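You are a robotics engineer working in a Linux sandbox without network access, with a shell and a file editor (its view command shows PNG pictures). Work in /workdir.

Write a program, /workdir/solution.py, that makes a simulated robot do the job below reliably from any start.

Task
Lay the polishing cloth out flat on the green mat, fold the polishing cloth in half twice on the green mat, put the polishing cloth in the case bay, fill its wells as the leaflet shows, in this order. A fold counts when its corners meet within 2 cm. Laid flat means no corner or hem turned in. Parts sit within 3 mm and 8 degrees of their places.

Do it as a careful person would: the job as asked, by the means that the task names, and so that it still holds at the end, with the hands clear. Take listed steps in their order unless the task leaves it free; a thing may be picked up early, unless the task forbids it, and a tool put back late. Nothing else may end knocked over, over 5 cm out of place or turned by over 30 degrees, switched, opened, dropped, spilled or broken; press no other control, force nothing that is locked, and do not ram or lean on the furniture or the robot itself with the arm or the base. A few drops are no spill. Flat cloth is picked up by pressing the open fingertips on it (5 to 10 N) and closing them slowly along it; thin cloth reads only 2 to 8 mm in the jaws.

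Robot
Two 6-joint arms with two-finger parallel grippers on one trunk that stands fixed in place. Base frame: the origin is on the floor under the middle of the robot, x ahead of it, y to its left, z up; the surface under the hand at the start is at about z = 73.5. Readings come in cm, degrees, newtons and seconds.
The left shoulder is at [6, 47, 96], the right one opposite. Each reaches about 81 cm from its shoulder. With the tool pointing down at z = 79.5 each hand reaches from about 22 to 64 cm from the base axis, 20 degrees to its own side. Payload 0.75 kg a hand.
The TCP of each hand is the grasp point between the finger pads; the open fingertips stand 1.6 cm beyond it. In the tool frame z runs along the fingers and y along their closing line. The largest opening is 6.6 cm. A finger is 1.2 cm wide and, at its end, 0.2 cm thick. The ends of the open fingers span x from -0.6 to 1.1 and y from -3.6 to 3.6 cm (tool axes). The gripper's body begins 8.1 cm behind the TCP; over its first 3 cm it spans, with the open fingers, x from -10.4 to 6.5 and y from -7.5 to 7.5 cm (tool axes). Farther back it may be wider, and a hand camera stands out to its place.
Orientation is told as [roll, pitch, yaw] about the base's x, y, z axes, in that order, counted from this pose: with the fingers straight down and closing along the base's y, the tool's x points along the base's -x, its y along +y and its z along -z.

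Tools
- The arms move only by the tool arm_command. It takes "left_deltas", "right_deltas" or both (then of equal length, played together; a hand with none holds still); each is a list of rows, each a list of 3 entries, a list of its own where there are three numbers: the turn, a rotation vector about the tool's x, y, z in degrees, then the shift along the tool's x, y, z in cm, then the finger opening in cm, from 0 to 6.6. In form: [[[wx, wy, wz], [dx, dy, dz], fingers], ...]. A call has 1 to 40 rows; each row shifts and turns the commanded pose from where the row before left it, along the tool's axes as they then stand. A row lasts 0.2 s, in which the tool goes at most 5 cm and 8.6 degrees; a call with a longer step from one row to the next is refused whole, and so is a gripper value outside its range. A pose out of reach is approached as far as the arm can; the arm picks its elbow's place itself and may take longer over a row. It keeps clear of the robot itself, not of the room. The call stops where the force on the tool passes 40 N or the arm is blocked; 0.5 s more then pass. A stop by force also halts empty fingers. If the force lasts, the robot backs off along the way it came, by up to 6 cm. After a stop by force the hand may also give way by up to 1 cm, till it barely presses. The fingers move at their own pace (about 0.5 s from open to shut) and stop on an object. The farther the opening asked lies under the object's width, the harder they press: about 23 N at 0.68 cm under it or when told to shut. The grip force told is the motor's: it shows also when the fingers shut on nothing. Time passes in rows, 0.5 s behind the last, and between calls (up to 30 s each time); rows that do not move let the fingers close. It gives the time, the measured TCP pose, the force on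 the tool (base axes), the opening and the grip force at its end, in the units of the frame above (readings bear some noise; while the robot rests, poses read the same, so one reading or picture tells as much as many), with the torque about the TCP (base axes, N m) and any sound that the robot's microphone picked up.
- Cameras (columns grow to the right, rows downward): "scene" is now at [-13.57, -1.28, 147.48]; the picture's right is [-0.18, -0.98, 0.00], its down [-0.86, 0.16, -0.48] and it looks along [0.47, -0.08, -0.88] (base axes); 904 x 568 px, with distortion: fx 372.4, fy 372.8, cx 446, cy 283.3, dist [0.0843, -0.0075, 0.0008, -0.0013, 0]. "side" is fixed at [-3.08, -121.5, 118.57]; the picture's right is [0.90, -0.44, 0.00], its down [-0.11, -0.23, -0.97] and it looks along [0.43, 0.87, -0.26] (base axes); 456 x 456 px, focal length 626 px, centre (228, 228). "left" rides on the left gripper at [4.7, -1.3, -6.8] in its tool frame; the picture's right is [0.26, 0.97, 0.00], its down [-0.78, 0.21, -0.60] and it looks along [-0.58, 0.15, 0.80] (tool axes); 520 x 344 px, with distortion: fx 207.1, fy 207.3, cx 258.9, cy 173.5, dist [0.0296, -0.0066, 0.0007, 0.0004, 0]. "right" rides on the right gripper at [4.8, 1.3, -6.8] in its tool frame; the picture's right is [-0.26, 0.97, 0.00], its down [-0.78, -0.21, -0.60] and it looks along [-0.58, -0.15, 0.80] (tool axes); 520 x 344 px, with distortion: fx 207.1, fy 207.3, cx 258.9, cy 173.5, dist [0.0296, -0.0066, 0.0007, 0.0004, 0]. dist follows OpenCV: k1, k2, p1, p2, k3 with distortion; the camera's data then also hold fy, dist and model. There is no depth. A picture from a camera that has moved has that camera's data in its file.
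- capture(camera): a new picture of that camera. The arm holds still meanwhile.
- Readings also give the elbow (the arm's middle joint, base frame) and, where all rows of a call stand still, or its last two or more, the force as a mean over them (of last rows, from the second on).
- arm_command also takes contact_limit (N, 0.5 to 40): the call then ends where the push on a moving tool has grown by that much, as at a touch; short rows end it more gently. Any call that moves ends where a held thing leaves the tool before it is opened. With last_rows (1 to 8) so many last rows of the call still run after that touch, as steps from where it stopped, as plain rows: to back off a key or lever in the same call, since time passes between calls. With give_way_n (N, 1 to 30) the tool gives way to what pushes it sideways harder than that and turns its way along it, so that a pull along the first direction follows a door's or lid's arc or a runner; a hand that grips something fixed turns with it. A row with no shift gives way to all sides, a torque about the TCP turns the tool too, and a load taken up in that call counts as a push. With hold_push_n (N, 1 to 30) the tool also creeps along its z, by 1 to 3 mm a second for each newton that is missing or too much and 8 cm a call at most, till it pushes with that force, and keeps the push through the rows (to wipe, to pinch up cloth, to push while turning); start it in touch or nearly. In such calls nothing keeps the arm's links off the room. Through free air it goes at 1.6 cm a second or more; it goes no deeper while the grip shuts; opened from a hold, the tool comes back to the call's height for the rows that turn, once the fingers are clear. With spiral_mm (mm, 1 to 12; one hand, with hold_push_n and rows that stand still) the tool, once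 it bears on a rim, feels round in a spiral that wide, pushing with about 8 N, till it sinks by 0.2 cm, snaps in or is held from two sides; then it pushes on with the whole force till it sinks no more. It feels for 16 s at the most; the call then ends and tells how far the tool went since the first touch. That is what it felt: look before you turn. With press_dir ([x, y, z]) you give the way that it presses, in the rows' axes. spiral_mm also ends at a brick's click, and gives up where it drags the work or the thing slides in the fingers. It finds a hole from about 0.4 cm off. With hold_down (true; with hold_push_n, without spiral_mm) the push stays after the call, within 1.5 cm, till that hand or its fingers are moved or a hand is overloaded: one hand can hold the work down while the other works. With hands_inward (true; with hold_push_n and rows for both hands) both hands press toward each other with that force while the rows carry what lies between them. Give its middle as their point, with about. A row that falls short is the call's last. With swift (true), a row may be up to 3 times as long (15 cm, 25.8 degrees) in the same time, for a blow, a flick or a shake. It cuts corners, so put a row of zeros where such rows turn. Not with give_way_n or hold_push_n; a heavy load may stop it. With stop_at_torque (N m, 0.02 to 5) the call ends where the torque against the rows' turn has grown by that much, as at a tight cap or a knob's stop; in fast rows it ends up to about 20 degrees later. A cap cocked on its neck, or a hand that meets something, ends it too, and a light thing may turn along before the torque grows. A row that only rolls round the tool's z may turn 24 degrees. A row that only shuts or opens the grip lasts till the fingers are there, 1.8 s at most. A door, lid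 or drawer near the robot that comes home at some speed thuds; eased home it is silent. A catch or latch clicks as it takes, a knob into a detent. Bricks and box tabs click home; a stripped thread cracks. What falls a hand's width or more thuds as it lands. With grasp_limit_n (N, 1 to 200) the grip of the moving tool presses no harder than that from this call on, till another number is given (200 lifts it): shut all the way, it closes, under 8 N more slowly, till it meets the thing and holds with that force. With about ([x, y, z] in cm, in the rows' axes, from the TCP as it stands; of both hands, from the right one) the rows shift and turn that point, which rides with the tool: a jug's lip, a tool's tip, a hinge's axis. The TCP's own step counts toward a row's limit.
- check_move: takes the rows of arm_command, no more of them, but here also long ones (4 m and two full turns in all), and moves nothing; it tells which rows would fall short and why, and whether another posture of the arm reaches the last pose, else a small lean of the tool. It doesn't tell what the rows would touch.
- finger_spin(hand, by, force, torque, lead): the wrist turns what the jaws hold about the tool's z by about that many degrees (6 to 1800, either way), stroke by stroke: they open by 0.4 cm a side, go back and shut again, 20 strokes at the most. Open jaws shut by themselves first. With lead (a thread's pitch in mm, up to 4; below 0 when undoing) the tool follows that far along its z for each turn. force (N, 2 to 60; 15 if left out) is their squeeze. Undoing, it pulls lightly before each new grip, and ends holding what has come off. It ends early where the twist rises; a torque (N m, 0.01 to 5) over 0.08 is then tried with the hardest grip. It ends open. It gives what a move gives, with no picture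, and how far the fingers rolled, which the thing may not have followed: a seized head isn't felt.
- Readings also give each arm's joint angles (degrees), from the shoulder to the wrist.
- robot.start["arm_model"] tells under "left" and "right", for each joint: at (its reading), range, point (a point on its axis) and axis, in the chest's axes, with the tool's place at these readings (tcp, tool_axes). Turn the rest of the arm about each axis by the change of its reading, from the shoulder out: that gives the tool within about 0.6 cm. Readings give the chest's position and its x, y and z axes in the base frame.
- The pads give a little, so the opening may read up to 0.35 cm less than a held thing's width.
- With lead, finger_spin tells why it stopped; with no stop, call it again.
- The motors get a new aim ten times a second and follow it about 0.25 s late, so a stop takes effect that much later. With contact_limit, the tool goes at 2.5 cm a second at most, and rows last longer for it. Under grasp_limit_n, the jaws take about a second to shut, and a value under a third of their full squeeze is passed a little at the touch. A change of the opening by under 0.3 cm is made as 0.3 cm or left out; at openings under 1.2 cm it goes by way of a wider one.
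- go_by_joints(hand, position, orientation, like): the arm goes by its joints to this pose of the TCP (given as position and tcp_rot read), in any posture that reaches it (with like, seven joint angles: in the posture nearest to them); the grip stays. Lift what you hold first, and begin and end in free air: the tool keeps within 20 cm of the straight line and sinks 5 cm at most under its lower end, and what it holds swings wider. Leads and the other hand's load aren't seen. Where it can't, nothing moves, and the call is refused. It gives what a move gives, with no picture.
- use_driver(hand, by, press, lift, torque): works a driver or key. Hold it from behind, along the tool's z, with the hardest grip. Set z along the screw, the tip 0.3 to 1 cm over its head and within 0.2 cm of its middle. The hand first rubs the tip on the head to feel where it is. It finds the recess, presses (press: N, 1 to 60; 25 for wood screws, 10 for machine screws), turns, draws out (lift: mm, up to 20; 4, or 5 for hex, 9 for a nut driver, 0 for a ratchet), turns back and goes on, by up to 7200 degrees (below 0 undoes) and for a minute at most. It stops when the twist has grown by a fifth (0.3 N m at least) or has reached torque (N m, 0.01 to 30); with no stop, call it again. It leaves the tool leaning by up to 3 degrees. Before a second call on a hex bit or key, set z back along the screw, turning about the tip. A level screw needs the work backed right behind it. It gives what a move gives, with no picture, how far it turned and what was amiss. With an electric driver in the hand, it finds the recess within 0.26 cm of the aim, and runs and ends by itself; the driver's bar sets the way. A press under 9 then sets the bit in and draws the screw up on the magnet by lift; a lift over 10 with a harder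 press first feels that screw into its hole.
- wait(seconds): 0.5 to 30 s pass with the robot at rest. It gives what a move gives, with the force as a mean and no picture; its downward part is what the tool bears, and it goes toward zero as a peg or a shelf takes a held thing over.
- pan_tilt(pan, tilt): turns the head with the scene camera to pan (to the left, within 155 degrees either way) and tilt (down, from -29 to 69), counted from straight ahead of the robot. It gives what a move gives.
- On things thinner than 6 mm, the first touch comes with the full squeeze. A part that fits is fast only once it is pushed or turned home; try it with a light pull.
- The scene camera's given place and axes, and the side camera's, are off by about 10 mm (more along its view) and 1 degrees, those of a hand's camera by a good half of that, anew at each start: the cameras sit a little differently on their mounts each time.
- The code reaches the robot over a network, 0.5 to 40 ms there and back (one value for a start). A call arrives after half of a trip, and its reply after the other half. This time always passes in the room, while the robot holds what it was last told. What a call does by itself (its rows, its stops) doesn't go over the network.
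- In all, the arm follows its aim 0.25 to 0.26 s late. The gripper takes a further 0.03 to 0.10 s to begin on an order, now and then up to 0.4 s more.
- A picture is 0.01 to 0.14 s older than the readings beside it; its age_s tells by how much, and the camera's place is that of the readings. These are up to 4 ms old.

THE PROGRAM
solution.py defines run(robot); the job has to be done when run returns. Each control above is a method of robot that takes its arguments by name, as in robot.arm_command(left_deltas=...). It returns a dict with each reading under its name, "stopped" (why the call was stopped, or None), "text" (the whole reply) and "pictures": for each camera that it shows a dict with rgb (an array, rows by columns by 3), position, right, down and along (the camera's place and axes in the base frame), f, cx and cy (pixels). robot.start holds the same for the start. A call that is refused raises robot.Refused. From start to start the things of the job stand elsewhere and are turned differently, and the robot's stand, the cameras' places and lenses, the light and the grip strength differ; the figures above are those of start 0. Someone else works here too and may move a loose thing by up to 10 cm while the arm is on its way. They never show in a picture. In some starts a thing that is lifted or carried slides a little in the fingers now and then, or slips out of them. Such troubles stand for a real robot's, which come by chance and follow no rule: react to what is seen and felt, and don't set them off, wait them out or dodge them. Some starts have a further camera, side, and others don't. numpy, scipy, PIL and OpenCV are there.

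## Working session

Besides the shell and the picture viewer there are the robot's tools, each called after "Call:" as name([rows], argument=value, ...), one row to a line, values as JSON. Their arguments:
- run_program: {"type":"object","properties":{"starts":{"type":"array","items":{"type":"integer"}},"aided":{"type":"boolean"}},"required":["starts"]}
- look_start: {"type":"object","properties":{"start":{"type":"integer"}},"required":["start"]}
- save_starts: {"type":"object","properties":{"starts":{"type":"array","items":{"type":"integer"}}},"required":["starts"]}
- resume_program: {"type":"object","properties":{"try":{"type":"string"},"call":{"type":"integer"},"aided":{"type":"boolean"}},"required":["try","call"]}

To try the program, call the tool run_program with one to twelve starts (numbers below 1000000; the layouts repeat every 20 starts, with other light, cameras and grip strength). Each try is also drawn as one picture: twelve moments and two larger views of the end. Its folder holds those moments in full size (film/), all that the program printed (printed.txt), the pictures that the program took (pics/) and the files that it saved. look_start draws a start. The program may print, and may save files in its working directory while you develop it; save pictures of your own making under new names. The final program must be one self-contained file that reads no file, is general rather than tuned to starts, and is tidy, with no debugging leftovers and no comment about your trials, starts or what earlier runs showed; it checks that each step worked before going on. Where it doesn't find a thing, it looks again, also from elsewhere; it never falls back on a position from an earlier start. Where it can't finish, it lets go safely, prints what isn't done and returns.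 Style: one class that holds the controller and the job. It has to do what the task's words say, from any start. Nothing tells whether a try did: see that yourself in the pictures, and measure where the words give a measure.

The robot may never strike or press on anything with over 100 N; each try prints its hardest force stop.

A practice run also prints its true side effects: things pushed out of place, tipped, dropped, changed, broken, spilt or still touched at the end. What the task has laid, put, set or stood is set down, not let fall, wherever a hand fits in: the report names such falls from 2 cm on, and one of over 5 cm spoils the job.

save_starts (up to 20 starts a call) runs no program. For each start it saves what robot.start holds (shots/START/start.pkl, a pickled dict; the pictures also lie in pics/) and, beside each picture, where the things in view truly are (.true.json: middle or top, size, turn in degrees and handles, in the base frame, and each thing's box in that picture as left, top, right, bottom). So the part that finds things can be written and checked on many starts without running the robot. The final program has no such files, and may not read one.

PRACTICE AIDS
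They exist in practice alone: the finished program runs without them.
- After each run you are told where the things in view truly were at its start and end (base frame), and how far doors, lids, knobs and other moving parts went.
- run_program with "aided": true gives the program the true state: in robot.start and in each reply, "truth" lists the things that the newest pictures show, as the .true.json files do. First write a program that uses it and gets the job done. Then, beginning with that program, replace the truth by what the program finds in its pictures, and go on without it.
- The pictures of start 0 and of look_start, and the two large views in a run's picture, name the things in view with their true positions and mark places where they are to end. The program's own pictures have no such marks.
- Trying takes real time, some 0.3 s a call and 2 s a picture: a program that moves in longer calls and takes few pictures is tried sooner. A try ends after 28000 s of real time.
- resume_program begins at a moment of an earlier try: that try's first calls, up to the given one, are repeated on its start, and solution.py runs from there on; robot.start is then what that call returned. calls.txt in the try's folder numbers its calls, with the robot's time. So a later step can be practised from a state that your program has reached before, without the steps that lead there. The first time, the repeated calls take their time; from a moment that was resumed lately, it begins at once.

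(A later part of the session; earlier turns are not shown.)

View /workdir/tmp/m1.png

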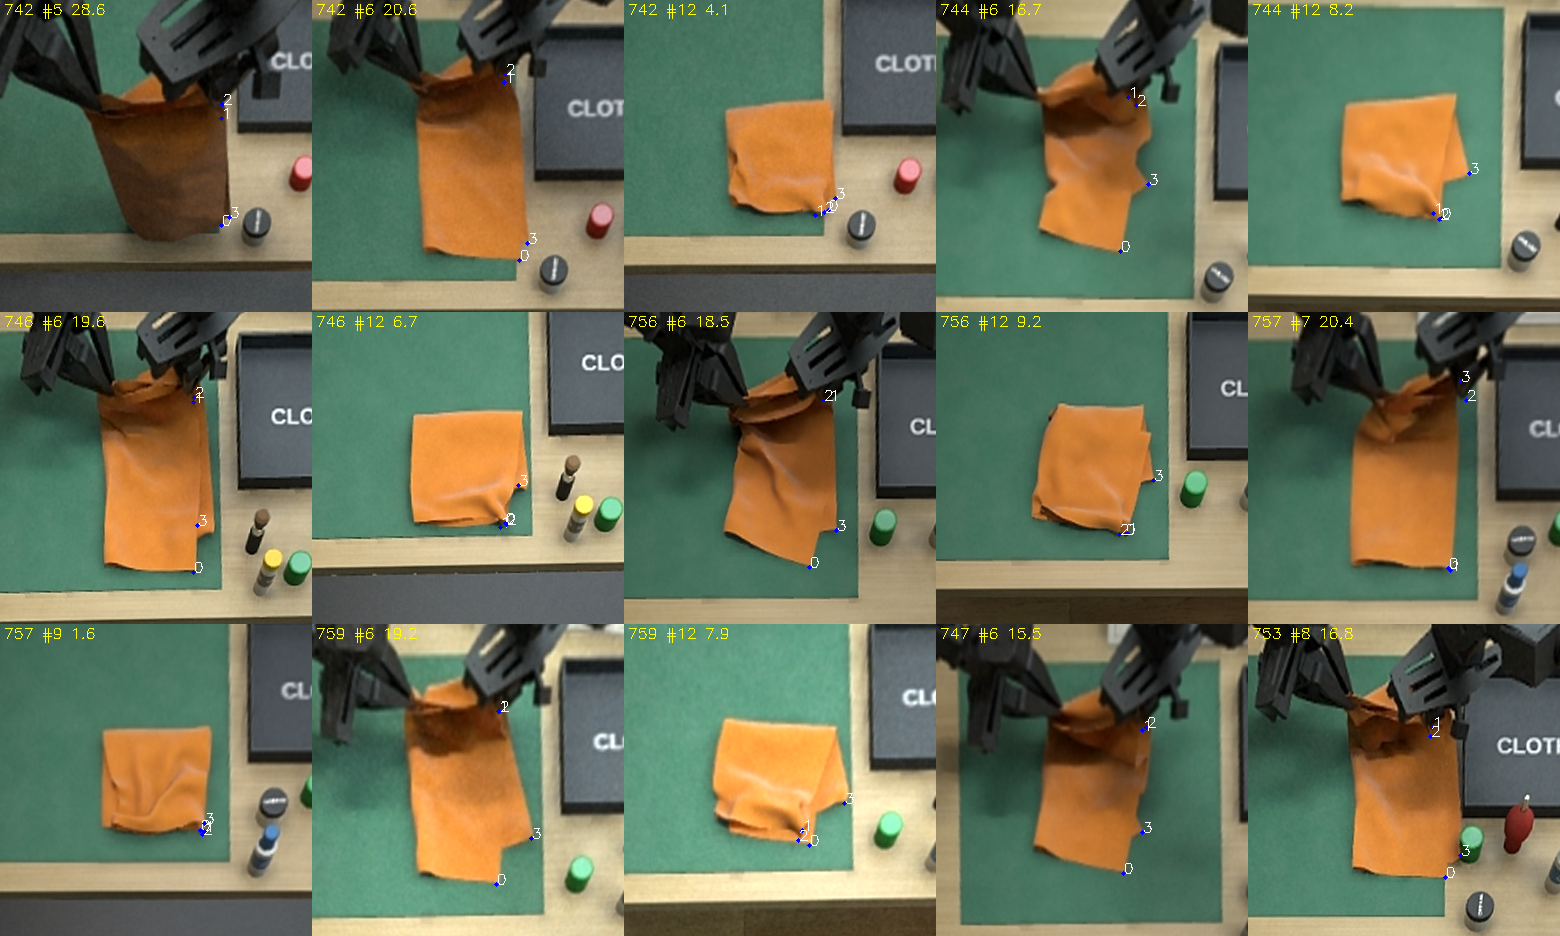

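View /workdir/tmp/m2.png

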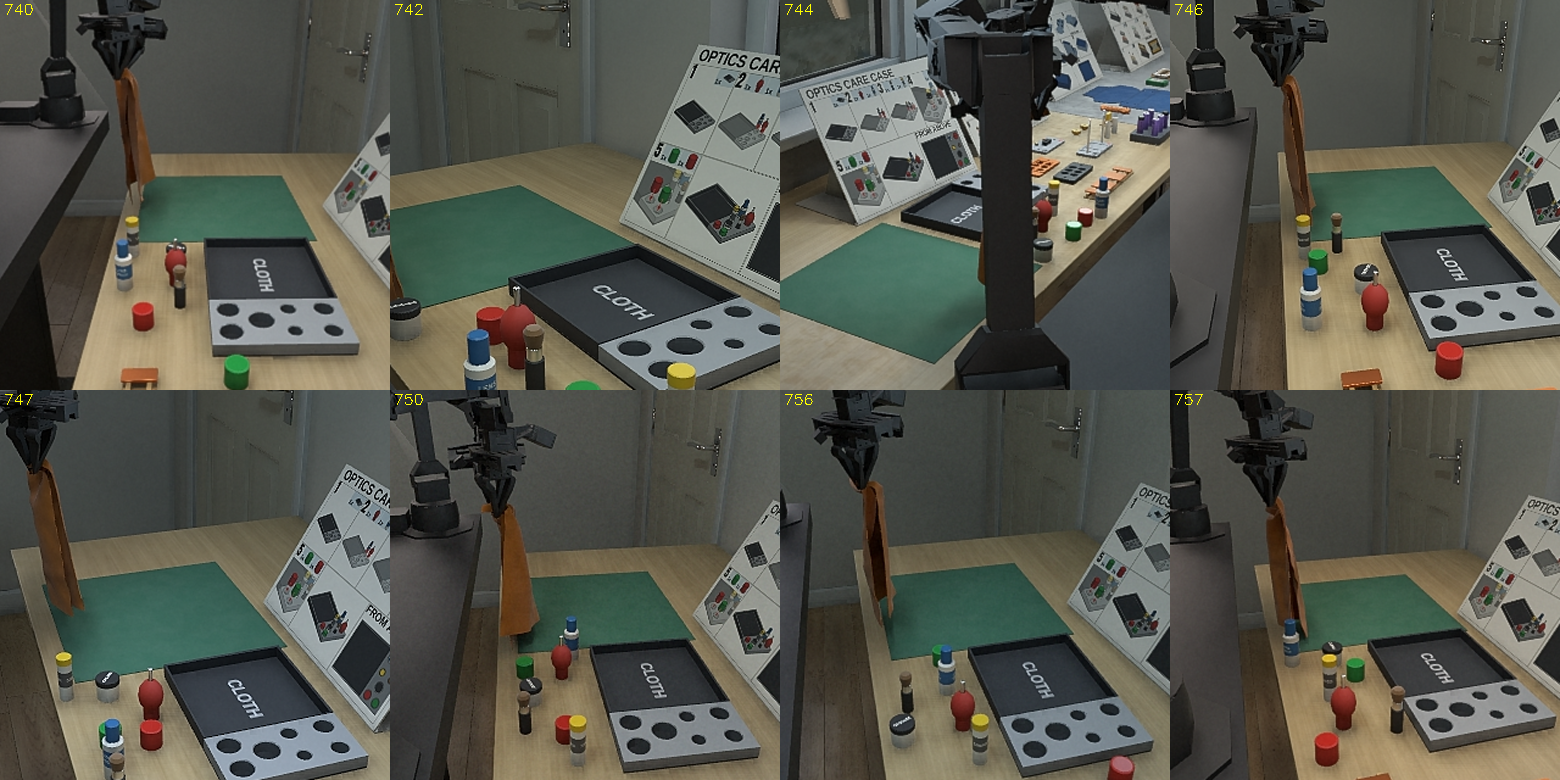

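```bash
cd /workdir; wc -l src/*.py; cat src/50_fold.py
```

```text
   174 src/00_head.py
   279 src/10_arms.py
   244 src/20_cams.py
   140 src/30_cloth_sight.py
   206 src/40_cloth_hand.py
   351 src/45_flat.py
   307 src/50_fold.py
   316 src/60_parts_sight.py
   184 src/70_parts.py
   108 src/90_job.py
  2309 total

    # --------------------------------------------------------------- folding

    def level_spot(self, hand, point, yaw, least=0, skew=0, margin=2.4):
        """A pose on the mat with level fingertips, or None.

        It leans along its yaw as the reach needs, and turns up to skew away from the shoulder where that helps.
        """
        options = []
        for change in np.arange(0, skew + 1, 10):
            turned = yaw + change * np.sign(wrap(self.bearing(hand, point) - yaw))
            for lean in range(least, 43, 2):
                spot = at_height(point, MAT_Z + 0.1 + 0.49 * np.sin(np.radians(lean))), tool_axes(turned, lean)
                if self.reaches(hand, spot[0] - UP * 1.2, spot[1], margin):
                    if self.clearance(*spot, 4.8) > 0.6:
                        options.append((lean + change, spot))
                    break
        return min(options, key=lambda option: option[0])[1] if options else None

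    def look_placed(self, hand):
        """A hand's picture, with the arm's error learnt anew from the mat's edges in it."""
        camera = self.look(hand)
        change, seen = self.fit_camera(camera, self.mat_edges(), (12, 5, 2), vec(0.5, 0.5, 0.4, 1.5, 1.5, 1.5))
        if np.sort(seen.reshape(4, -1).sum(1))[1] >= 5:
            self.note_arm_error(hand, camera["read"], self.pose_behind(self.moved(camera, change)))
        return self.mounted(camera, self.true_pose(hand, *camera["read"]))

    def edge_middle(self, camera, middle, inward):
        """The middle of a full-length edge of the cloth, as this camera shows it near middle; or None.

        What the edge lacks of its length lies in waves, most of them in its far half.
        """
        outline = self.cloth_outline(camera)
        if outline is None:
            return None
        along = np.cross(UP, inward)
        along *= np.sign(along[0])
        u, v = ((outline[0][outline[1]] - middle) @ axis for axis in (along, inward))
        near = v[(abs(u) < 3) & (abs(v) < 3)]
        if len(near) < 8:
            return None
        v = v - np.median(near)
        ends = [u[(abs(u - end * CLOTH / 2) < 3) & (v > 1.2) & (v < 4.5)] for end in (1, -1)]
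        if min(len(end) for end in ends) < 6:
            return None
        far, close = (np.median(end) for end in ends)
        self.trace("edge %.2f" % (far - close), [])
        slack = max(0, CLOTH + 0.2 - (far - close))
        return middle + along * ((far + close) / 2 + slack * 0.3) + inward * np.median(near)

    def ridge_stations(self, centre, across, span, height, least=0):
        """Both hands facing each other on a ridge that runs from right to left with the heading across."""
        return {h: self.held_station(h, at_height(centre + toward(across) * SIDE[h] * span / 2, MAT_Z + height),
                                     across + 90 + 90 * SIDE[h], least) for h in HANDS}

    def edge_near(self, camera, point, inward):
        """The point moved along inward onto the cloth's edge, as this camera shows it; or None."""
        outline = self.cloth_outline(camera, point)
        if outline is None:
            return None
        u, v = ((outline[0][outline[1]] - point) @ axis for axis in (np.cross(UP, inward), inward))
        near = v[(abs(u) < 3) & (abs(v) < 2.5)]
        return point + inward * np.median(near) if len(near) >= 8 else None

    def take_sides(self, sight):
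        """Pinch the flat cloth at the middles of its side hems; True if both hold."""
        middles = {h: (self.box_corner(sight, 45 * SIDE[h])["tip"] + self.box_corner(sight, 135 * SIDE[h])["tip"]) / 2
                   for h in HANDS}
        inward = {h: unit(middles[OTHER[h]] - middles[h]) for h in HANDS}
        for force in (15, 17):
            self.approach({h: (p + UP * 14, self.leaning(h, p + UP * 14, heading(inward[h]))) for h, p in middles.items()}, OPEN)
            spots = {}
            for h in middles:
                middle = self.edge_middle(self.look_placed(h), middles[h], inward[h])
                middle = middles[h] if middle is None else middle
                spots[h] = self.level_spot(h, middle + inward[h] * 1.2, heading(inward[h]) - 13, 0, 30)
                self.grip_turn[h] = 0
            if None in spots.values():
                return False
            self.approach({h: (point + UP * 4, axes) for h, (point, axes) in spots.items()}, 4.8)
            if self.pinch(spots, force):
                return True
            middles = {h: middles[h] for h in HANDS if not self.holds(h)}
        return False

    def slant(self):
        """The heading of the first fold that brings both corners of the strip's near end within easy reach."""
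        return np.clip(65 - 0.8 * self.mat[1], 50, 66)

    def fold_once(self, sight):
        """Lift the flat cloth by the middles of its side hems and lay it down doubled; True if it was laid."""
        if not self.take_sides(sight):
            return False
        left, right = (self.pose(h)[0] for h in HANDS)
        span, centre, across, slant = self.hand_gap(), (left + right) / 2, left - right, self.slant()
        end = (vec(max(self.mat[0] - 17.8, 29.5), self.mat[1] + 17.8, MAT_Z) + toward(slant) * vec(1, -1, 0) * CLOTH / 2
               + toward(slant - 90) * 1.7)

        def ridge(back, height, span):
            return self.ridge_stations(end + toward(slant - 90) * back, slant, span, height, 20 * (back > 0))

        if not self.carry([self.ridge_stations(centre, heading(across), span, z) for z in (8, 17)] + [ridge(13, 17, span)], 1.7):
            return False
        span = self.draw_taut(lambda span: ridge(13, 17, span), span, span + 6, 1.9)
        if not (self.holds_all() and self.carry([ridge(*at, span) for at in ((18.5, 15.5), (11, 8.3), (5, 3.5), (0, 1))], 3.5)):
            return False
        self.trace("laid", HANDS)
        self.let_go(*HANDS)
        return True

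    INSET, HANG, SHORT = 1.3, 32, 0

    def strip_spots(self, corners, insets):
        """Spots for pinching the strip's corners, both from outside and clear of each other; or None."""
        options = {h: [option for option in self.corner_options(h, corners[h], insets[h], skew, tilts, 1.7)
                       if abs(wrap(yaw_of(option[1][1]) - corners[h]["yaw"] - skew)) < most]
                   for h, tilts, skew, most in (("left", (0, 8, 16, 24, 32), -40, 41), ("right", (0, 8), 0, 31))}
        pairs = sorted(product(options["left"], options["right"]), key=lambda pair: pair[0][0] + 4 * pair[1][0])
        return next(({"left": a, "right": b} for (_, a), (_, b) in pairs if self.hands_apart(a, b) > 2.2), None)

    def layer_left(self, corner):
        """Whether the right hand's camera shows cloth still lying where the corner was lifted from."""
        camera = self.look("right")
        patch = corner["tip"] + (grid(0.6, 0.4, 0.2) + vec(1.2, 0, 0)) @ turn(UP * corner["yaw"]).T
        rgb = self.sample(camera["rgb"], self.project(camera, patch)[None])
        share = np.mean(self.chroma(rgb)[0] > 0.06)
        self.trace("R left %.2f" % share, [])
        return share > 0.3

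    def take_strip(self, sight):
        """Pinch the once folded cloth's near end, left at the fold and right at both hems; True if all of it is held."""
        corners = {h: self.box_corner(sight, self.slant() + 180 - 45 * SIDE[h]) for h in HANDS}
        insets = {"left": 1.6, "right": self.INSET}
        spots = self.strip_spots(corners, insets)
        if spots is None:
            return False
        self.trace("R spots %s" % ["%.0f/%.0f" % (wrap(yaw_of(a) - corners[h]["yaw"]), lean_of(a)) for h, (_, a) in spots.items()], [])
        self.approach({h: (point + vec(0, 8 * (h == "left"), 9), axes) for h, (point, axes) in spots.items()}, OPEN)
        for _ in range(4):
            empty = [h for h in HANDS if not self.holds(h)]
            self.play(self.route([{h: (spots[h][0] + UP * 4.5, spots[h][1], OPEN) for h in empty}] * 2, 2.5))
            for h in empty:
                corners[h] = self.corner_from_hand(h, corners[h]) or corners[h]
                inset = insets[h] + 0.5 * min(1, lean_of(spots[h][1]) / 15) * (h == "right")
                spots[h] = at_height(corners[h]["tip"] + toward(corners[h]["yaw"]) * inset, MAT_Z), spots[h][1]
            self.play(self.route([{h: (spots[h][0] + UP * 4, spots[h][1], min(OPEN, 2 * insets[h] + 2.8)) for h in empty}] * 2))
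            if not self.pinch({h: spots[h] for h in empty}, 14, 0.25):
                continue
            along = toward(self.slant())
            self.play(self.route([{h: (point + UP * 4.5 + along * 3, axes, None) for h, (point, axes) in spots.items()}], 1.5))
            if not self.layer_left(corners["right"]):
                return True
            self.play(self.route([{h: (point + UP * z, axes, None) for h, (point, axes) in spots.items()} for z in (2, 0.8)], 1.2))
            self.let_go("right", opening=3.6)
        return False

    def tail_corners(self, camera, told):
        """The corners that a camera shows near those told as {hand: corner}, as far as it shows them."""
        found = {}
        for h, corner in told.items():
            def unlike(other):
                return norm(other["tip"] - corner["tip"]) / 3.5 + abs(wrap(other["yaw"] - corner["yaw"])) / 40

            outline = self.cloth_outline(camera, corner["tip"])
            best = min(self.corners_of(outline) if outline else [], key=unlike, default=None)
            if best and unlike(best) < 2:
                found[h] = best
                self.trace("tail %s %s %s %.1f y%.0f a%.0f b%.1f" % (camera["name"], h, best["tip"] - self.mat, unlike(best), best["yaw"], best["angle"], best["blunt"]), [])
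        return found

    def tilted(self, hand, point, axes):
        """The pose with these axes, leaning as little away from the shoulder or toward it as the reach needs; or None."""
        margin = np.clip(point[2] - MAT_Z - 2, 2.4, 4)
        options = (turn(toward(self.bearing(hand, point) - 90) * lean) @ axes for lean in sorted(range(-24, 61, 2), key=abs))
        return next(((point, axes) for axes in options if self.reaches(hand, point, axes, margin)), None)

    def end_poses(self, grip, point, way):
        """Both hands holding the strip's end across the heading way, the right one at point; None if out of reach.

        The left hand leans toward the right one, so that their bodies pass each other.
        """
        span, axes = grip
        right = self.tilted("right", point, turn(UP * way) @ axes)
        for yaw, lean in ((-110, 35), (-112, 40), (-100, 40), (-90, 42), (-80, 45), (-70, 50)):
            left = self.tilted("left", point + toward(way + 90) * span, tool_axes(way + yaw, lean))
            if left and right and self.hands_apart(left, right) > 1.5:
                return {"left": left, "right": right}
        return None

    def carry_end(self, grip, places, step=2.5):
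        """Take the strip's end through places, each (the right hand's point, way); False if that fails."""
        here = self.aim("right")[0]
        places = [np.r_[here, heading(self.aim("left")[0] - here) - 90]] + [np.r_[point, way] for point, way in places]
        marks = [mark for a, b in zip(places, places[1:])
                 for mark in np.linspace(a, b, int(norm((b - a) * vec(1, 1, 1, 0.3)) / step) + 2)[1:]]
        poses = [self.end_poses(grip, mark[:3], mark[3]) for mark in marks]
        return (None not in poses and self.play(self.route([{h: pose[h] + (None,) for h in HANDS} for pose in poses], 4.95))
                and self.holds_all())

    def fold_again(self, sight):
        """Hang the once folded cloth up by one end, lay its tail toward the robot and the held end back onto that.

        So it is the free tail that turns over, and the pinched corners come to lie as they were taken.
        """
        if not self.take_strip(sight):
            return False
        (left, _), (right, axes) = map(self.aim, HANDS)
        taken = heading(left - right) - 90
        grip = self.hand_gap(), turn(-UP * taken) @ axes

        def path(start, way, *places):
            return [(at_height(start + toward(way) * ahead, MAT_Z + height), way) for ahead, height in places]

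        def room(start):
            poses = [self.end_poses(grip, *place) for place in path(start, 0, (0, 1), (10, 6), *laying)]
            return -1 if None in poses else min(2.5, *(self.clearance(*pose["right"], 3) for pose in poses))

        laying = (-4, self.HANG), (8, 23), (22, 11.5), (20.5, 6.5)
        start = max((vec(max(self.mat[0] - 16.5, 29), max(self.mat[1] - 16, -9) + shift, MAT_Z) for shift in range(9)), key=room)
        self.trace("R start %s" % (start - self.mat)[:2].round(1), [])
        self.play(self.route([{h: (self.aim(h)[0] + UP * 7, self.aim(h)[1], None) for h in HANDS}], 2.5))
        self.carry_end(grip, path(right, taken * 0.6, (-2, 19)))
        for _ in range(3):
            if not (self.carry_end(grip, path(start, 0, laying[0])) and self.grip({h: [0] * 4 for h in HANDS})):
                return False
            self.peek("hung")
            if not self.carry_end(grip, path(start, 0, *laying[1:])):
                return False
            corners = self.tail_corners(self.look("scene"), {h: {"tip": start + vec(-1, 7 + 7.6 * SIDE[h], 0),
                                                                 "yaw": -45 * SIDE[h]} for h in HANDS})
            self.peek("tail")
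            if len(corners) == 2 and abs(norm(corners["left"]["tip"] - corners["right"]["tip"]) - 15.1) < 1.2:
                break
        if "right" not in corners:
            return False
        way = heading(corners["left"]["tip"] - corners["right"]["tip"]) - 90 if "left" in corners else corners["right"]["yaw"] - 45
        inset = toward(way + 45) * self.INSET + toward(way) * self.SHORT
        if not self.carry_end(grip, path(corners["right"]["tip"] + inset, way, (13, 7.5), (6, 5.5), (2.2, 4.2)), 2):
            return False
        self.grip({h: [0] for h in HANDS})
        corners.update(self.tail_corners(self.look_placed("right"), {"right": corners["right"]}))
        self.peek("over")
        for place in path(corners["right"]["tip"] + inset, way, (1, 2.6), (0.2, 1.5), (0, 1), (0, 0.7)):
            poses = self.end_poses(grip, *place)
            if poses is None:
                return False
            self.steer(poses)
        self.trace("laid off %s" % [(self.pose(h)[0] - poses[h][0]).round(2) for h in HANDS], HANDS)
        self.peek("laid")
        self.let_go(*HANDS, opening=3)
        self.peek("free")
        self.fold_heading = way
        return True

    def take_fold(self, sight, bite):
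        """Pinch the folded cloth bite deep at the middle of its last fold; gives (that middle, inward), or None.

        A pinch that misses the inner layer has only pulled at the top one, which is then stroked back.
        """
        ends = [self.box_corner(sight, self.fold_heading + way)["tip"] for way in (45, -45)]
        middle, yaw = (ends[0] + ends[1]) / 2, heading(ends[0] - ends[1])
        inward = toward(yaw + 90)
        spot = self.level_spot("right", middle + inward * 0.7, yaw, 0, 10)
        if spot is None:
            return None
        self.approach({"right": (middle + UP * 7, spot[1])}, OPEN)
        middle = self.edge_near(self.look_placed("right"), middle, inward)
        spot = None if middle is None else self.level_spot("right", middle + inward * (bite - 0.6) / 2, yaw, 0, 10)
        if spot is None:
            return None
        self.approach({"right": (spot[0] + UP * 4.5, spot[1])}, bite + 0.6)
        if self.pinch({"right": spot}, 15) and self.reading["right_opening"] > 0.26 - 0.04 * self.lenience:
            self.grip_turn["right"] = yaw_of(spot[1]) - heading(inward)
            return middle, inward
        self.put_down()
        for hand in HANDS[::-1]:
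            stroke = self.stroke_between(hand, *(at_height(middle + inward * inset, MAT_Z) for inset in (9, 10.4)))
            if stroke:
                if hand == "left":
                    self.park("right")
                self.stroke({hand: stroke})
                break
        return None

    def stow_cloth(self, sight, bite):
        """Pinch the folded cloth's last fold and draw it over the case's rim into the bay."""
        if not (self.survey() and self.place_by_case()):
            return False
        hand, case_error = "right", self.arm_errors["right"][-1]
        taken = self.take_fold(sight, bite)
        if taken is None:
            return False
        self.arm_errors[hand].append(case_error)
        tail, stations = taken[0] + taken[1] * 11, []
        for x, y, z in ((4.5, 14, 4.5), (3.5, 7, 4.5), (1.8, 0, 4.5), (1.2, -4, 3), (1, -6.8, 2)):
            point = at_height(self.bay() + vec(x, y, 0), MAT_Z + z)
            while self.leaning(hand, point - UP, None) is None or lean_of(self.leaning(hand, point - UP, None)) > 40:
                point = point - toward(self.bearing(hand, point)) * 0.5
            tail = point + unit(at_height(tail - point, 0)) * 11
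            stations.append({hand: self.held_station(hand, point, heading(tail - point))})
        if not self.carry(stations, 1.5):
            return False
        self.steer({hand: (point, self.aim(hand)[1])})
        self.trace("laid", [hand])
        self.let_go(hand, opening=3)
        self.fold_heading = -90
        return True
```

```bash
cd /workdir; cat src/40_cloth_hand.py; cat src/90_job.py
```

```text
    # ----------------------------------------------------- handling the cloth

    def surface(self, point):
        if np.abs((point - self.bay()) @ self.case_axes)[:2].max() < 10:
            return FLOOR_Z
        return MAT_Z if np.abs((point - self.mat) @ self.mat_axes)[:2].max() < MAT / 2 else TABLE_Z

    def corner_options(self, hand, corner, inset, skew=0, tilts=(0,), margin=2.4):
        """The ways to pinch a corner with level fingertips, best across its middle line: a list of (cost, spot).

        Each of the tilts is a lean beyond what the reach needs.
        """
        point = corner["tip"] + toward(corner["yaw"]) * inset
        point = at_height(point, self.surface(point))
        x, y, _ = (corner["tip"] - self.mat) @ self.mat_axes
        if x < 0.7 - TABLE_EDGE or y > TABLE_END - 0.7:
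            return []
        out, options = self.bearing(hand, point), []
        for change in range(-180, 180, 10):
            yaw = corner["yaw"] + skew + change
            if abs(wrap(yaw - out)) > 130:
                continue
            way = np.sign(np.cos(np.radians(yaw - out)))
            leans = range(0, 39 if way > 0 else 31, 2)
            least = next((lean for lean in leans if self.reaches(hand, point - UP * 1.2, tool_axes(yaw, lean * way), margin)), 99)
            for lean in filter(leans.__contains__, np.add(tilts, least)):
                axes = tool_axes(yaw, lean * way)
                if min(self.clearance(point, axes, opening) for opening in (1, OPEN)) > 0.8:
                    options.append((lean / 2 + abs(wrap(change, 180)) + abs(wrap(yaw - out)) / 20, (point, axes)))
        return sorted(options, key=lambda option: option[0])

    def corner_spot(self, hand, corner, inset, skew=0):
        """The best of those ways as (point, axes), or None."""
        return next((spot for _, spot in self.corner_options(hand, corner, inset, skew)), None)

    def pressing_step(self, hand, point):
        """How far the command sinks for a few newtons more; the arm is softer farther out."""
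        return np.clip(0.45 * (norm((point - self.shoulder[hand])[:2]) / 50) ** 2, 0.18, 0.45)

    def press(self, points, force, rise=9):
        """Sink the fingertips from just over {hand: point} till the force has risen and reads force, friction included."""
        free = {h: self.reading[h + "_ft_force"][2] for h in points}
        steps = {h: self.pressing_step(h, points[h]) for h in points}
        sunk = dict.fromkeys(points, 0)
        while steps:
            before, way = {h: self.pose(h)[0] - points[h] for h in steps}, {}
            for h, off in before.items():
                step = steps[h] * (1.6 if off[2] > 0.9 and self.reading[h + "_ft_force"][2] - free[h] < 5 else 1)
                sunk[h] += step
                way[h] = (self.aim(h)[0] - UP * step - at_height(off, 0) * 0.6 * (off[2] > 0.6), self.aim(h)[1], None)
            self.play(self.route([way]))
            for h, off in before.items():
                read, height = self.reading[h + "_ft_force"][2], self.pose(h)[0][2] - points[h][2]
                stalled = off[2] - height < steps[h] / 2
                if read > max(force, free[h] + rise * (1 + 0.55 * (not stalled) + 0.8 * (height > 0.55))) or sunk[h] > 3.2:
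                    del steps[h]

    def touch_down(self, spots, force=11):
        """Bring the fingertips down on {hand: (point, axes)} and press them on."""
        sinking, free = dict(spots), None
        for height in (3.2, 2.4, 1.8, 1.3):
            self.steer({h: (point + UP * height, axes) for h, (point, axes) in sinking.items()})
            free = free or {h: self.reading[h + "_ft_force"][2] for h in spots}
            sinking = {h: spot for h, spot in sinking.items() if self.reading[h + "_ft_force"][2] - free[h] < 16}
            if not sinking:
                return
        self.press({h: point for h, (point, _) in sinking.items()}, force)

    def slide(self, goals):
        """Slide the pressing fingertips over the table to {hand: point}."""
        starts = {h: (self.pose(h)[0], *self.aim(h)) for h in goals}
        ways = {h: at_height(goals[h] - starts[h][0], 0) for h in goals}
        log = []
        for _ in range(30):
            rests = {h: at_height(goals[h] - self.pose(h)[0], 0) for h in goals}
            rests = {h: rest for h, rest in rests.items() if rest @ unit(ways[h]) > 0.15}
            log.append("/".join("%.1f,%.0f" % (norm(rest), self.reading[h + "_ft_force"][2]) for h, rest in rests.items()))
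            if not rests:
                break
            most = max(map(norm, rests.values()))
            share, way = np.clip(0.7, 0.3 / most, 3 / most), {}
            for h, rest in rests.items():
                start, aimed, axes = starts[h]
                gone = at_height(self.pose(h)[0] - start, 0)
                drift = gone - unit(ways[h]) * (gone @ unit(ways[h]))
                point = at_height(self.aim(h)[0] + rest * share - drift * 0.5, self.pose(h)[0][2] + aimed[2] - start[2])
                way[h] = (point, axes, None)
            if not self.play(self.route([way], 1)):
                break
        self.trace("slid " + " ".join(log), goals)

    def lift_off(self, *hands):
        """Take the sideways push off the pressing fingertips, then lift them."""
        ends = {h: (self.pose(h)[0], *self.aim(h)) for h in hands}
        self.play(self.route([{h: (at_height(end, aimed[2]), axes, None) for h, (end, aimed, axes) in ends.items()},
                              {h: (end + UP * 3.5, axes, None) for h, (end, _, axes) in ends.items()}], 0.9))

    def peek(self, tag):
        pass

    def holds_all(self):
        return all(map(self.holds, HANDS))

    def correct_touch(self, spots, tolerance):
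        """Set pressing fingertips down anew where they have missed {hand: (point, axes)}."""
        for _ in range(2):
            misses = {h: at_height(spots[h][0] - self.pose(h)[0], 0) for h in spots}
            aims = {h: self.aim(h) for h in spots if norm(misses[h]) > tolerance}
            self.trace("miss %s" % [m[:2].round(2) for m in misses.values()], [])
            if not aims:
                return
            self.play(self.route([{h: (point + misses[h] * share + UP * lift, axes, None) for h, (point, axes) in aims.items()}
                                  for share, lift in ((0, 2.6), (1, 2.6), (1, 0))], 0.7))

    def pinch(self, spots, force, tolerance=0.6):
        """Press the open fingers on {hand: (point, axes)}, shut them and lift a little; True if all hold."""
        self.touch_down(spots, force)
        self.correct_touch(spots, tolerance)
        light = {h: point for h, (point, _) in spots.items() if self.reading[h + "_ft_force"][2] < force - 1}
        self.press(light, force, 0)
        self.trace("down off %s" % [(self.pose(h)[0] - spots[h][0]).round(2) for h in spots], spots)
        self.peek("down")
        if any(norm(self.pose(h)[0] - spots[h][0]) > 3.5 for h in spots):
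            self.lift_off(*spots)
            return False
        eased = {h: (self.aim(h)[0] + UP * 0.6 * self.pressing_step(h, spots[h][0]), self.aim(h)[1], 0) for h in spots}
        if not self.play(self.route([eased, eased])):
            self.press({h: point for h, (point, _) in spots.items()}, force)
            self.grip({h: [0, 0] for h in spots})
        self.play(self.route([{h: (point + UP * 2.6, axes, 0) for h, (point, axes) in spots.items()}], 0.8))
        self.grip({h: [0] for h in spots})
        self.trace("pinch", spots)
        self.peek("up")
        return all(map(self.holds, spots))

    def corner_spots(self, corners, inset, skew=0):
        """Spots for pinching {hand: corner} with the grippers clear of each other, or None."""
        spots = {h: self.corner_spot(h, corner, inset, skew) for h, corner in corners.items()}
        if None in spots.values():
            return None
        return spots if self.hands_apart(*(spots.get(h, self.pose(h)) for h in HANDS)) > 2 else None

    def take_corners(self, told, inset=INSET):
        """Pinch {hand: corner} and lift them a little; False if one cannot be had.

        Close to its tip a pinch takes all layers of a corner, farther in only the top one. A hand's camera can
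        mistake a raised fold for the corner, so every other try goes by the place told where the two differ much.
        """
        self.tried = self.tried[-6:] + [c["tip"] for c in told.values()]
        doubts, corners = {h: self.own_doubt(told[h]) for h in told}, told
        for more, skew, wary in ((0, 0, False), (0.3, 0, True), (0.5, 40, False), (0.8, -40, True)):
            spots = self.corner_spots(corners, inset + more, skew)
            if spots is None:
                return False
            self.approach({h: (point + UP * 4.5, axes) for h, (point, axes) in spots.items()}, OPEN)
            corners = {h: self.corner_from_hand(h, told[h]) for h in corners}
            if None in corners.values():
                return False
            corners = {h: told[h] if wary and norm(c["tip"] - told[h]["tip"]) > 1.8 else c for h, c in corners.items()}
            spots = self.corner_spots(corners, inset + more, skew) or spots
            for h in spots:
                self.grip_turn[h] = yaw_of(spots[h][1]) - corners[h]["yaw"]
                self.grip_doubt[h] = min(self.own_doubt(corners[h]), doubts[h])
            self.approach({h: (point + UP * 4, axes) for h, (point, axes) in spots.items()}, 4.6 + 2 * more)
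            if self.pinch(spots, 12.5):
                return True
            corners = {h: corners[h] for h in corners if not self.holds(h)}
        return False

    def held_station(self, hand, point, inward, least=0):
        """The station at which the held corner's middle line points inward, as far as the wrist turns."""
        yaw, out = self.station(hand)[1], self.bearing(hand, point)
        return point, np.clip(yaw + wrap(inward + self.grip_turn[hand] - yaw), out - 140, out + 140), least

    def let_go(self, *hands, opening=5.5, away=0):
        """Open the fingers, shift them by away and lift them off the cloth."""
        self.let_go_at = [(self.pose(h)[0], self.grip_doubt[h]) for h in hands if self.holds(h)]
        self.grip({h: np.minimum([2, 4, 5.5, 5.5], opening) for h in hands})
        aims = {h: self.aim(h) for h in hands}
        self.play(self.route([{h: (point + away + UP * z, axes, None) for h, (point, axes) in aims.items()}
                              for z in (0, 5.5)], 1.7))

    def put_down(self):
        """Lower whatever the hands still hold of the cloth onto the mat, and let go."""
        holding = list(filter(self.holds, HANDS))
        if any(p[2] > MAT_Z + 6 or p[0] < self.mat[0] - TABLE_EDGE + 2 for p, _ in map(self.pose, holding)):
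            holding = holding[:1]
            self.grip({OTHER[holding[0]]: [3, OPEN, OPEN]})
            self.park(OTHER[holding[0]])
            self.drag(holding[0], True)
        if holding:
            self.play(self.route([{h: (at_height(self.aim(h)[0], MAT_Z + 0.5), self.aim(h)[1], None) for h in holding}], 1.5))
            self.let_go(*holding)

    def hand_gap(self):
        return norm(self.pose("left")[0] - self.pose("right")[0])

    def draw_taut(self, stations_at, span, most, lag):
        """Part the hands till the cloth between them holds them back by lag; gives the span that it allows."""
        while span < most and self.carry([stations_at(span)], 1) and span - self.hand_gap() < lag and self.holds_all():
            span += 0.7 if span - self.hand_gap() > lag - 0.7 or 26 < span < 33 else 1.3
        return self.hand_gap() - 0.3

    def trace(self, tag, hands):
        pass

    # ---------------------------------------------------------------- the job

    def is_strip(self, sight):
        """Whether the once folded cloth has the outline that it has where its corners meet."""
        width, length = sight["sides"]
        return (435 - 7 * self.lenience < sight["area"] < 456 + 4 * self.lenience
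                and width < 15.75 + self.lenience / 4 and 29 < length < 31.2)

    def is_square(self, sight):
        """Whether the twice folded cloth lies on the mat with the outline that it has where its corners meet."""
        return (abs(sight["area"] - 227) < 16 + 3 * self.lenience and sight["sides"][1] < 16.2 + self.lenience / 4
                and self.overhang(sight) < 2)

    def is_in_bay(self, sight):
        if self.overhang(sight) < 2 or not self.survey():
            return False
        local = (sight["outline"] - self.bay()) @ self.case_axes
        self.trace("R in bay: area %.0f from %s to %s" % (sight["area"], local.min(0)[:2], local.max(0)[:2]), [])
        return sight["area"] > 120 and np.percentile(np.abs(local[:, :2]).max(1), 90) < 10.4

    def corners_meet(self):
        """Whether a close look into the bay shows one square corner at the cloth's open end, and no layer set back."""
        point = self.in_case(0, 4, FLOOR_Z + 16)
        axes = self.leaning("right", point, 60)
        if axes is None:
            return False
        self.approach({"right": (point, axes)}, OPEN)
        camera = self.look("right")
        outline = self.cloth_outline(camera, self.bay(), FLOOR_Z + 0.4)
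        if outline is None:
            return False
        sight = self.sight_of(outline)
        corner = self.box_corner(sight, 45)
        step = self.layer_step(camera, sight["outline"], 90 + wrap(heading(sight["box"][1] - sight["box"][0]), 90))
        self.trace("R neat? step %.2f angle %.0f blunt %.1f sides %s" % (step, corner["angle"], corner["blunt"], np.round(sight["sides"], 1)), [])
        self.last_camera = camera
        return step < 0.85 and corner["angle"] < 98 and corner["blunt"] < 0.8 and sight["sides"][1] < 16.5

    def attempt(self, step, *arguments):
        """Do one step with the cloth, lay down what is still held and look at the outcome."""
        step(*arguments)
        self.put_down()
        return self.see_cloth()

    def fold_and_stow(self, sight):
        """Go on from the flat cloth for as long as each step comes out right; gives the last sight of it."""
        self.fold_heading = -90
        sight = self.attempt(self.fold_once, sight)
        if sight and self.is_strip(sight):
            sight = self.attempt(self.fold_again, sight)
        for bite in (2.0, 2.4, 2.8):
            if sight and self.is_square(sight):
                sight = self.attempt(self.stow_cloth, sight, bite)
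        return sight

    def do_cloth(self):
        """Lay the cloth flat, fold it twice and stow it; a fold that is amiss is opened and made anew."""
        sight = None
        for count in range(ROUNDS):
            self.lenience = min(count // 2, 3)
            sight = self.lay_flat(self.unfold(sight) if sight else 0)
            self.done = STEPS[:1] if sight else []
            sight = sight and self.fold_and_stow(sight)
            if sight is None:
                return False
            if self.is_in_bay(sight):
                self.done.append(STEPS[2])
                if self.corners_meet():
                    self.done.append(STEPS[1])
                    break
        return STEPS[2] in self.done

    def fill_well(self, name):
        """Take a part to its well and see that it stands in it; what goes wrong is tried again."""
        home, crooked = None, None
        for _ in range(6):
            if not (self.survey(crooked=crooked) and (name in self.places or self.look_round(name))):
                continue
            home = self.places[name][0] if home is None else home
            try:
                if self.take_part(name) and self.insert_part(name):
                    self.seated.append(name)
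                    if not self.stands_crooked(name):
                        return True
                    crooked = self.seated.pop()
            finally:
                if self.held:
                    self.stand_back(name, home)
        return False

    def work(self):
        """Do the steps in their order, up to the first one that cannot be done."""
        self.park()
        if self.calibrate_head() and all(map(self.calibrate_arm, HANDS)) and self.survey() and self.do_cloth():
            self.done += ["seat the " + name for name in takewhile(self.fill_well, PARTS)]

    def run(self):
        """Do the job; however it ends, let go, draw the hands back and tell what is not done."""
        try:
            self.work()
        except self.robot.Refused as refusal:
            print("The robot refused a call:", refusal)
        finally:
            self.put_down()
            self.park()
            missing = [step for step in STEPS if step not in self.done]
            print("Not done: " + "; ".join(missing) if missing else "All steps are done.")
```

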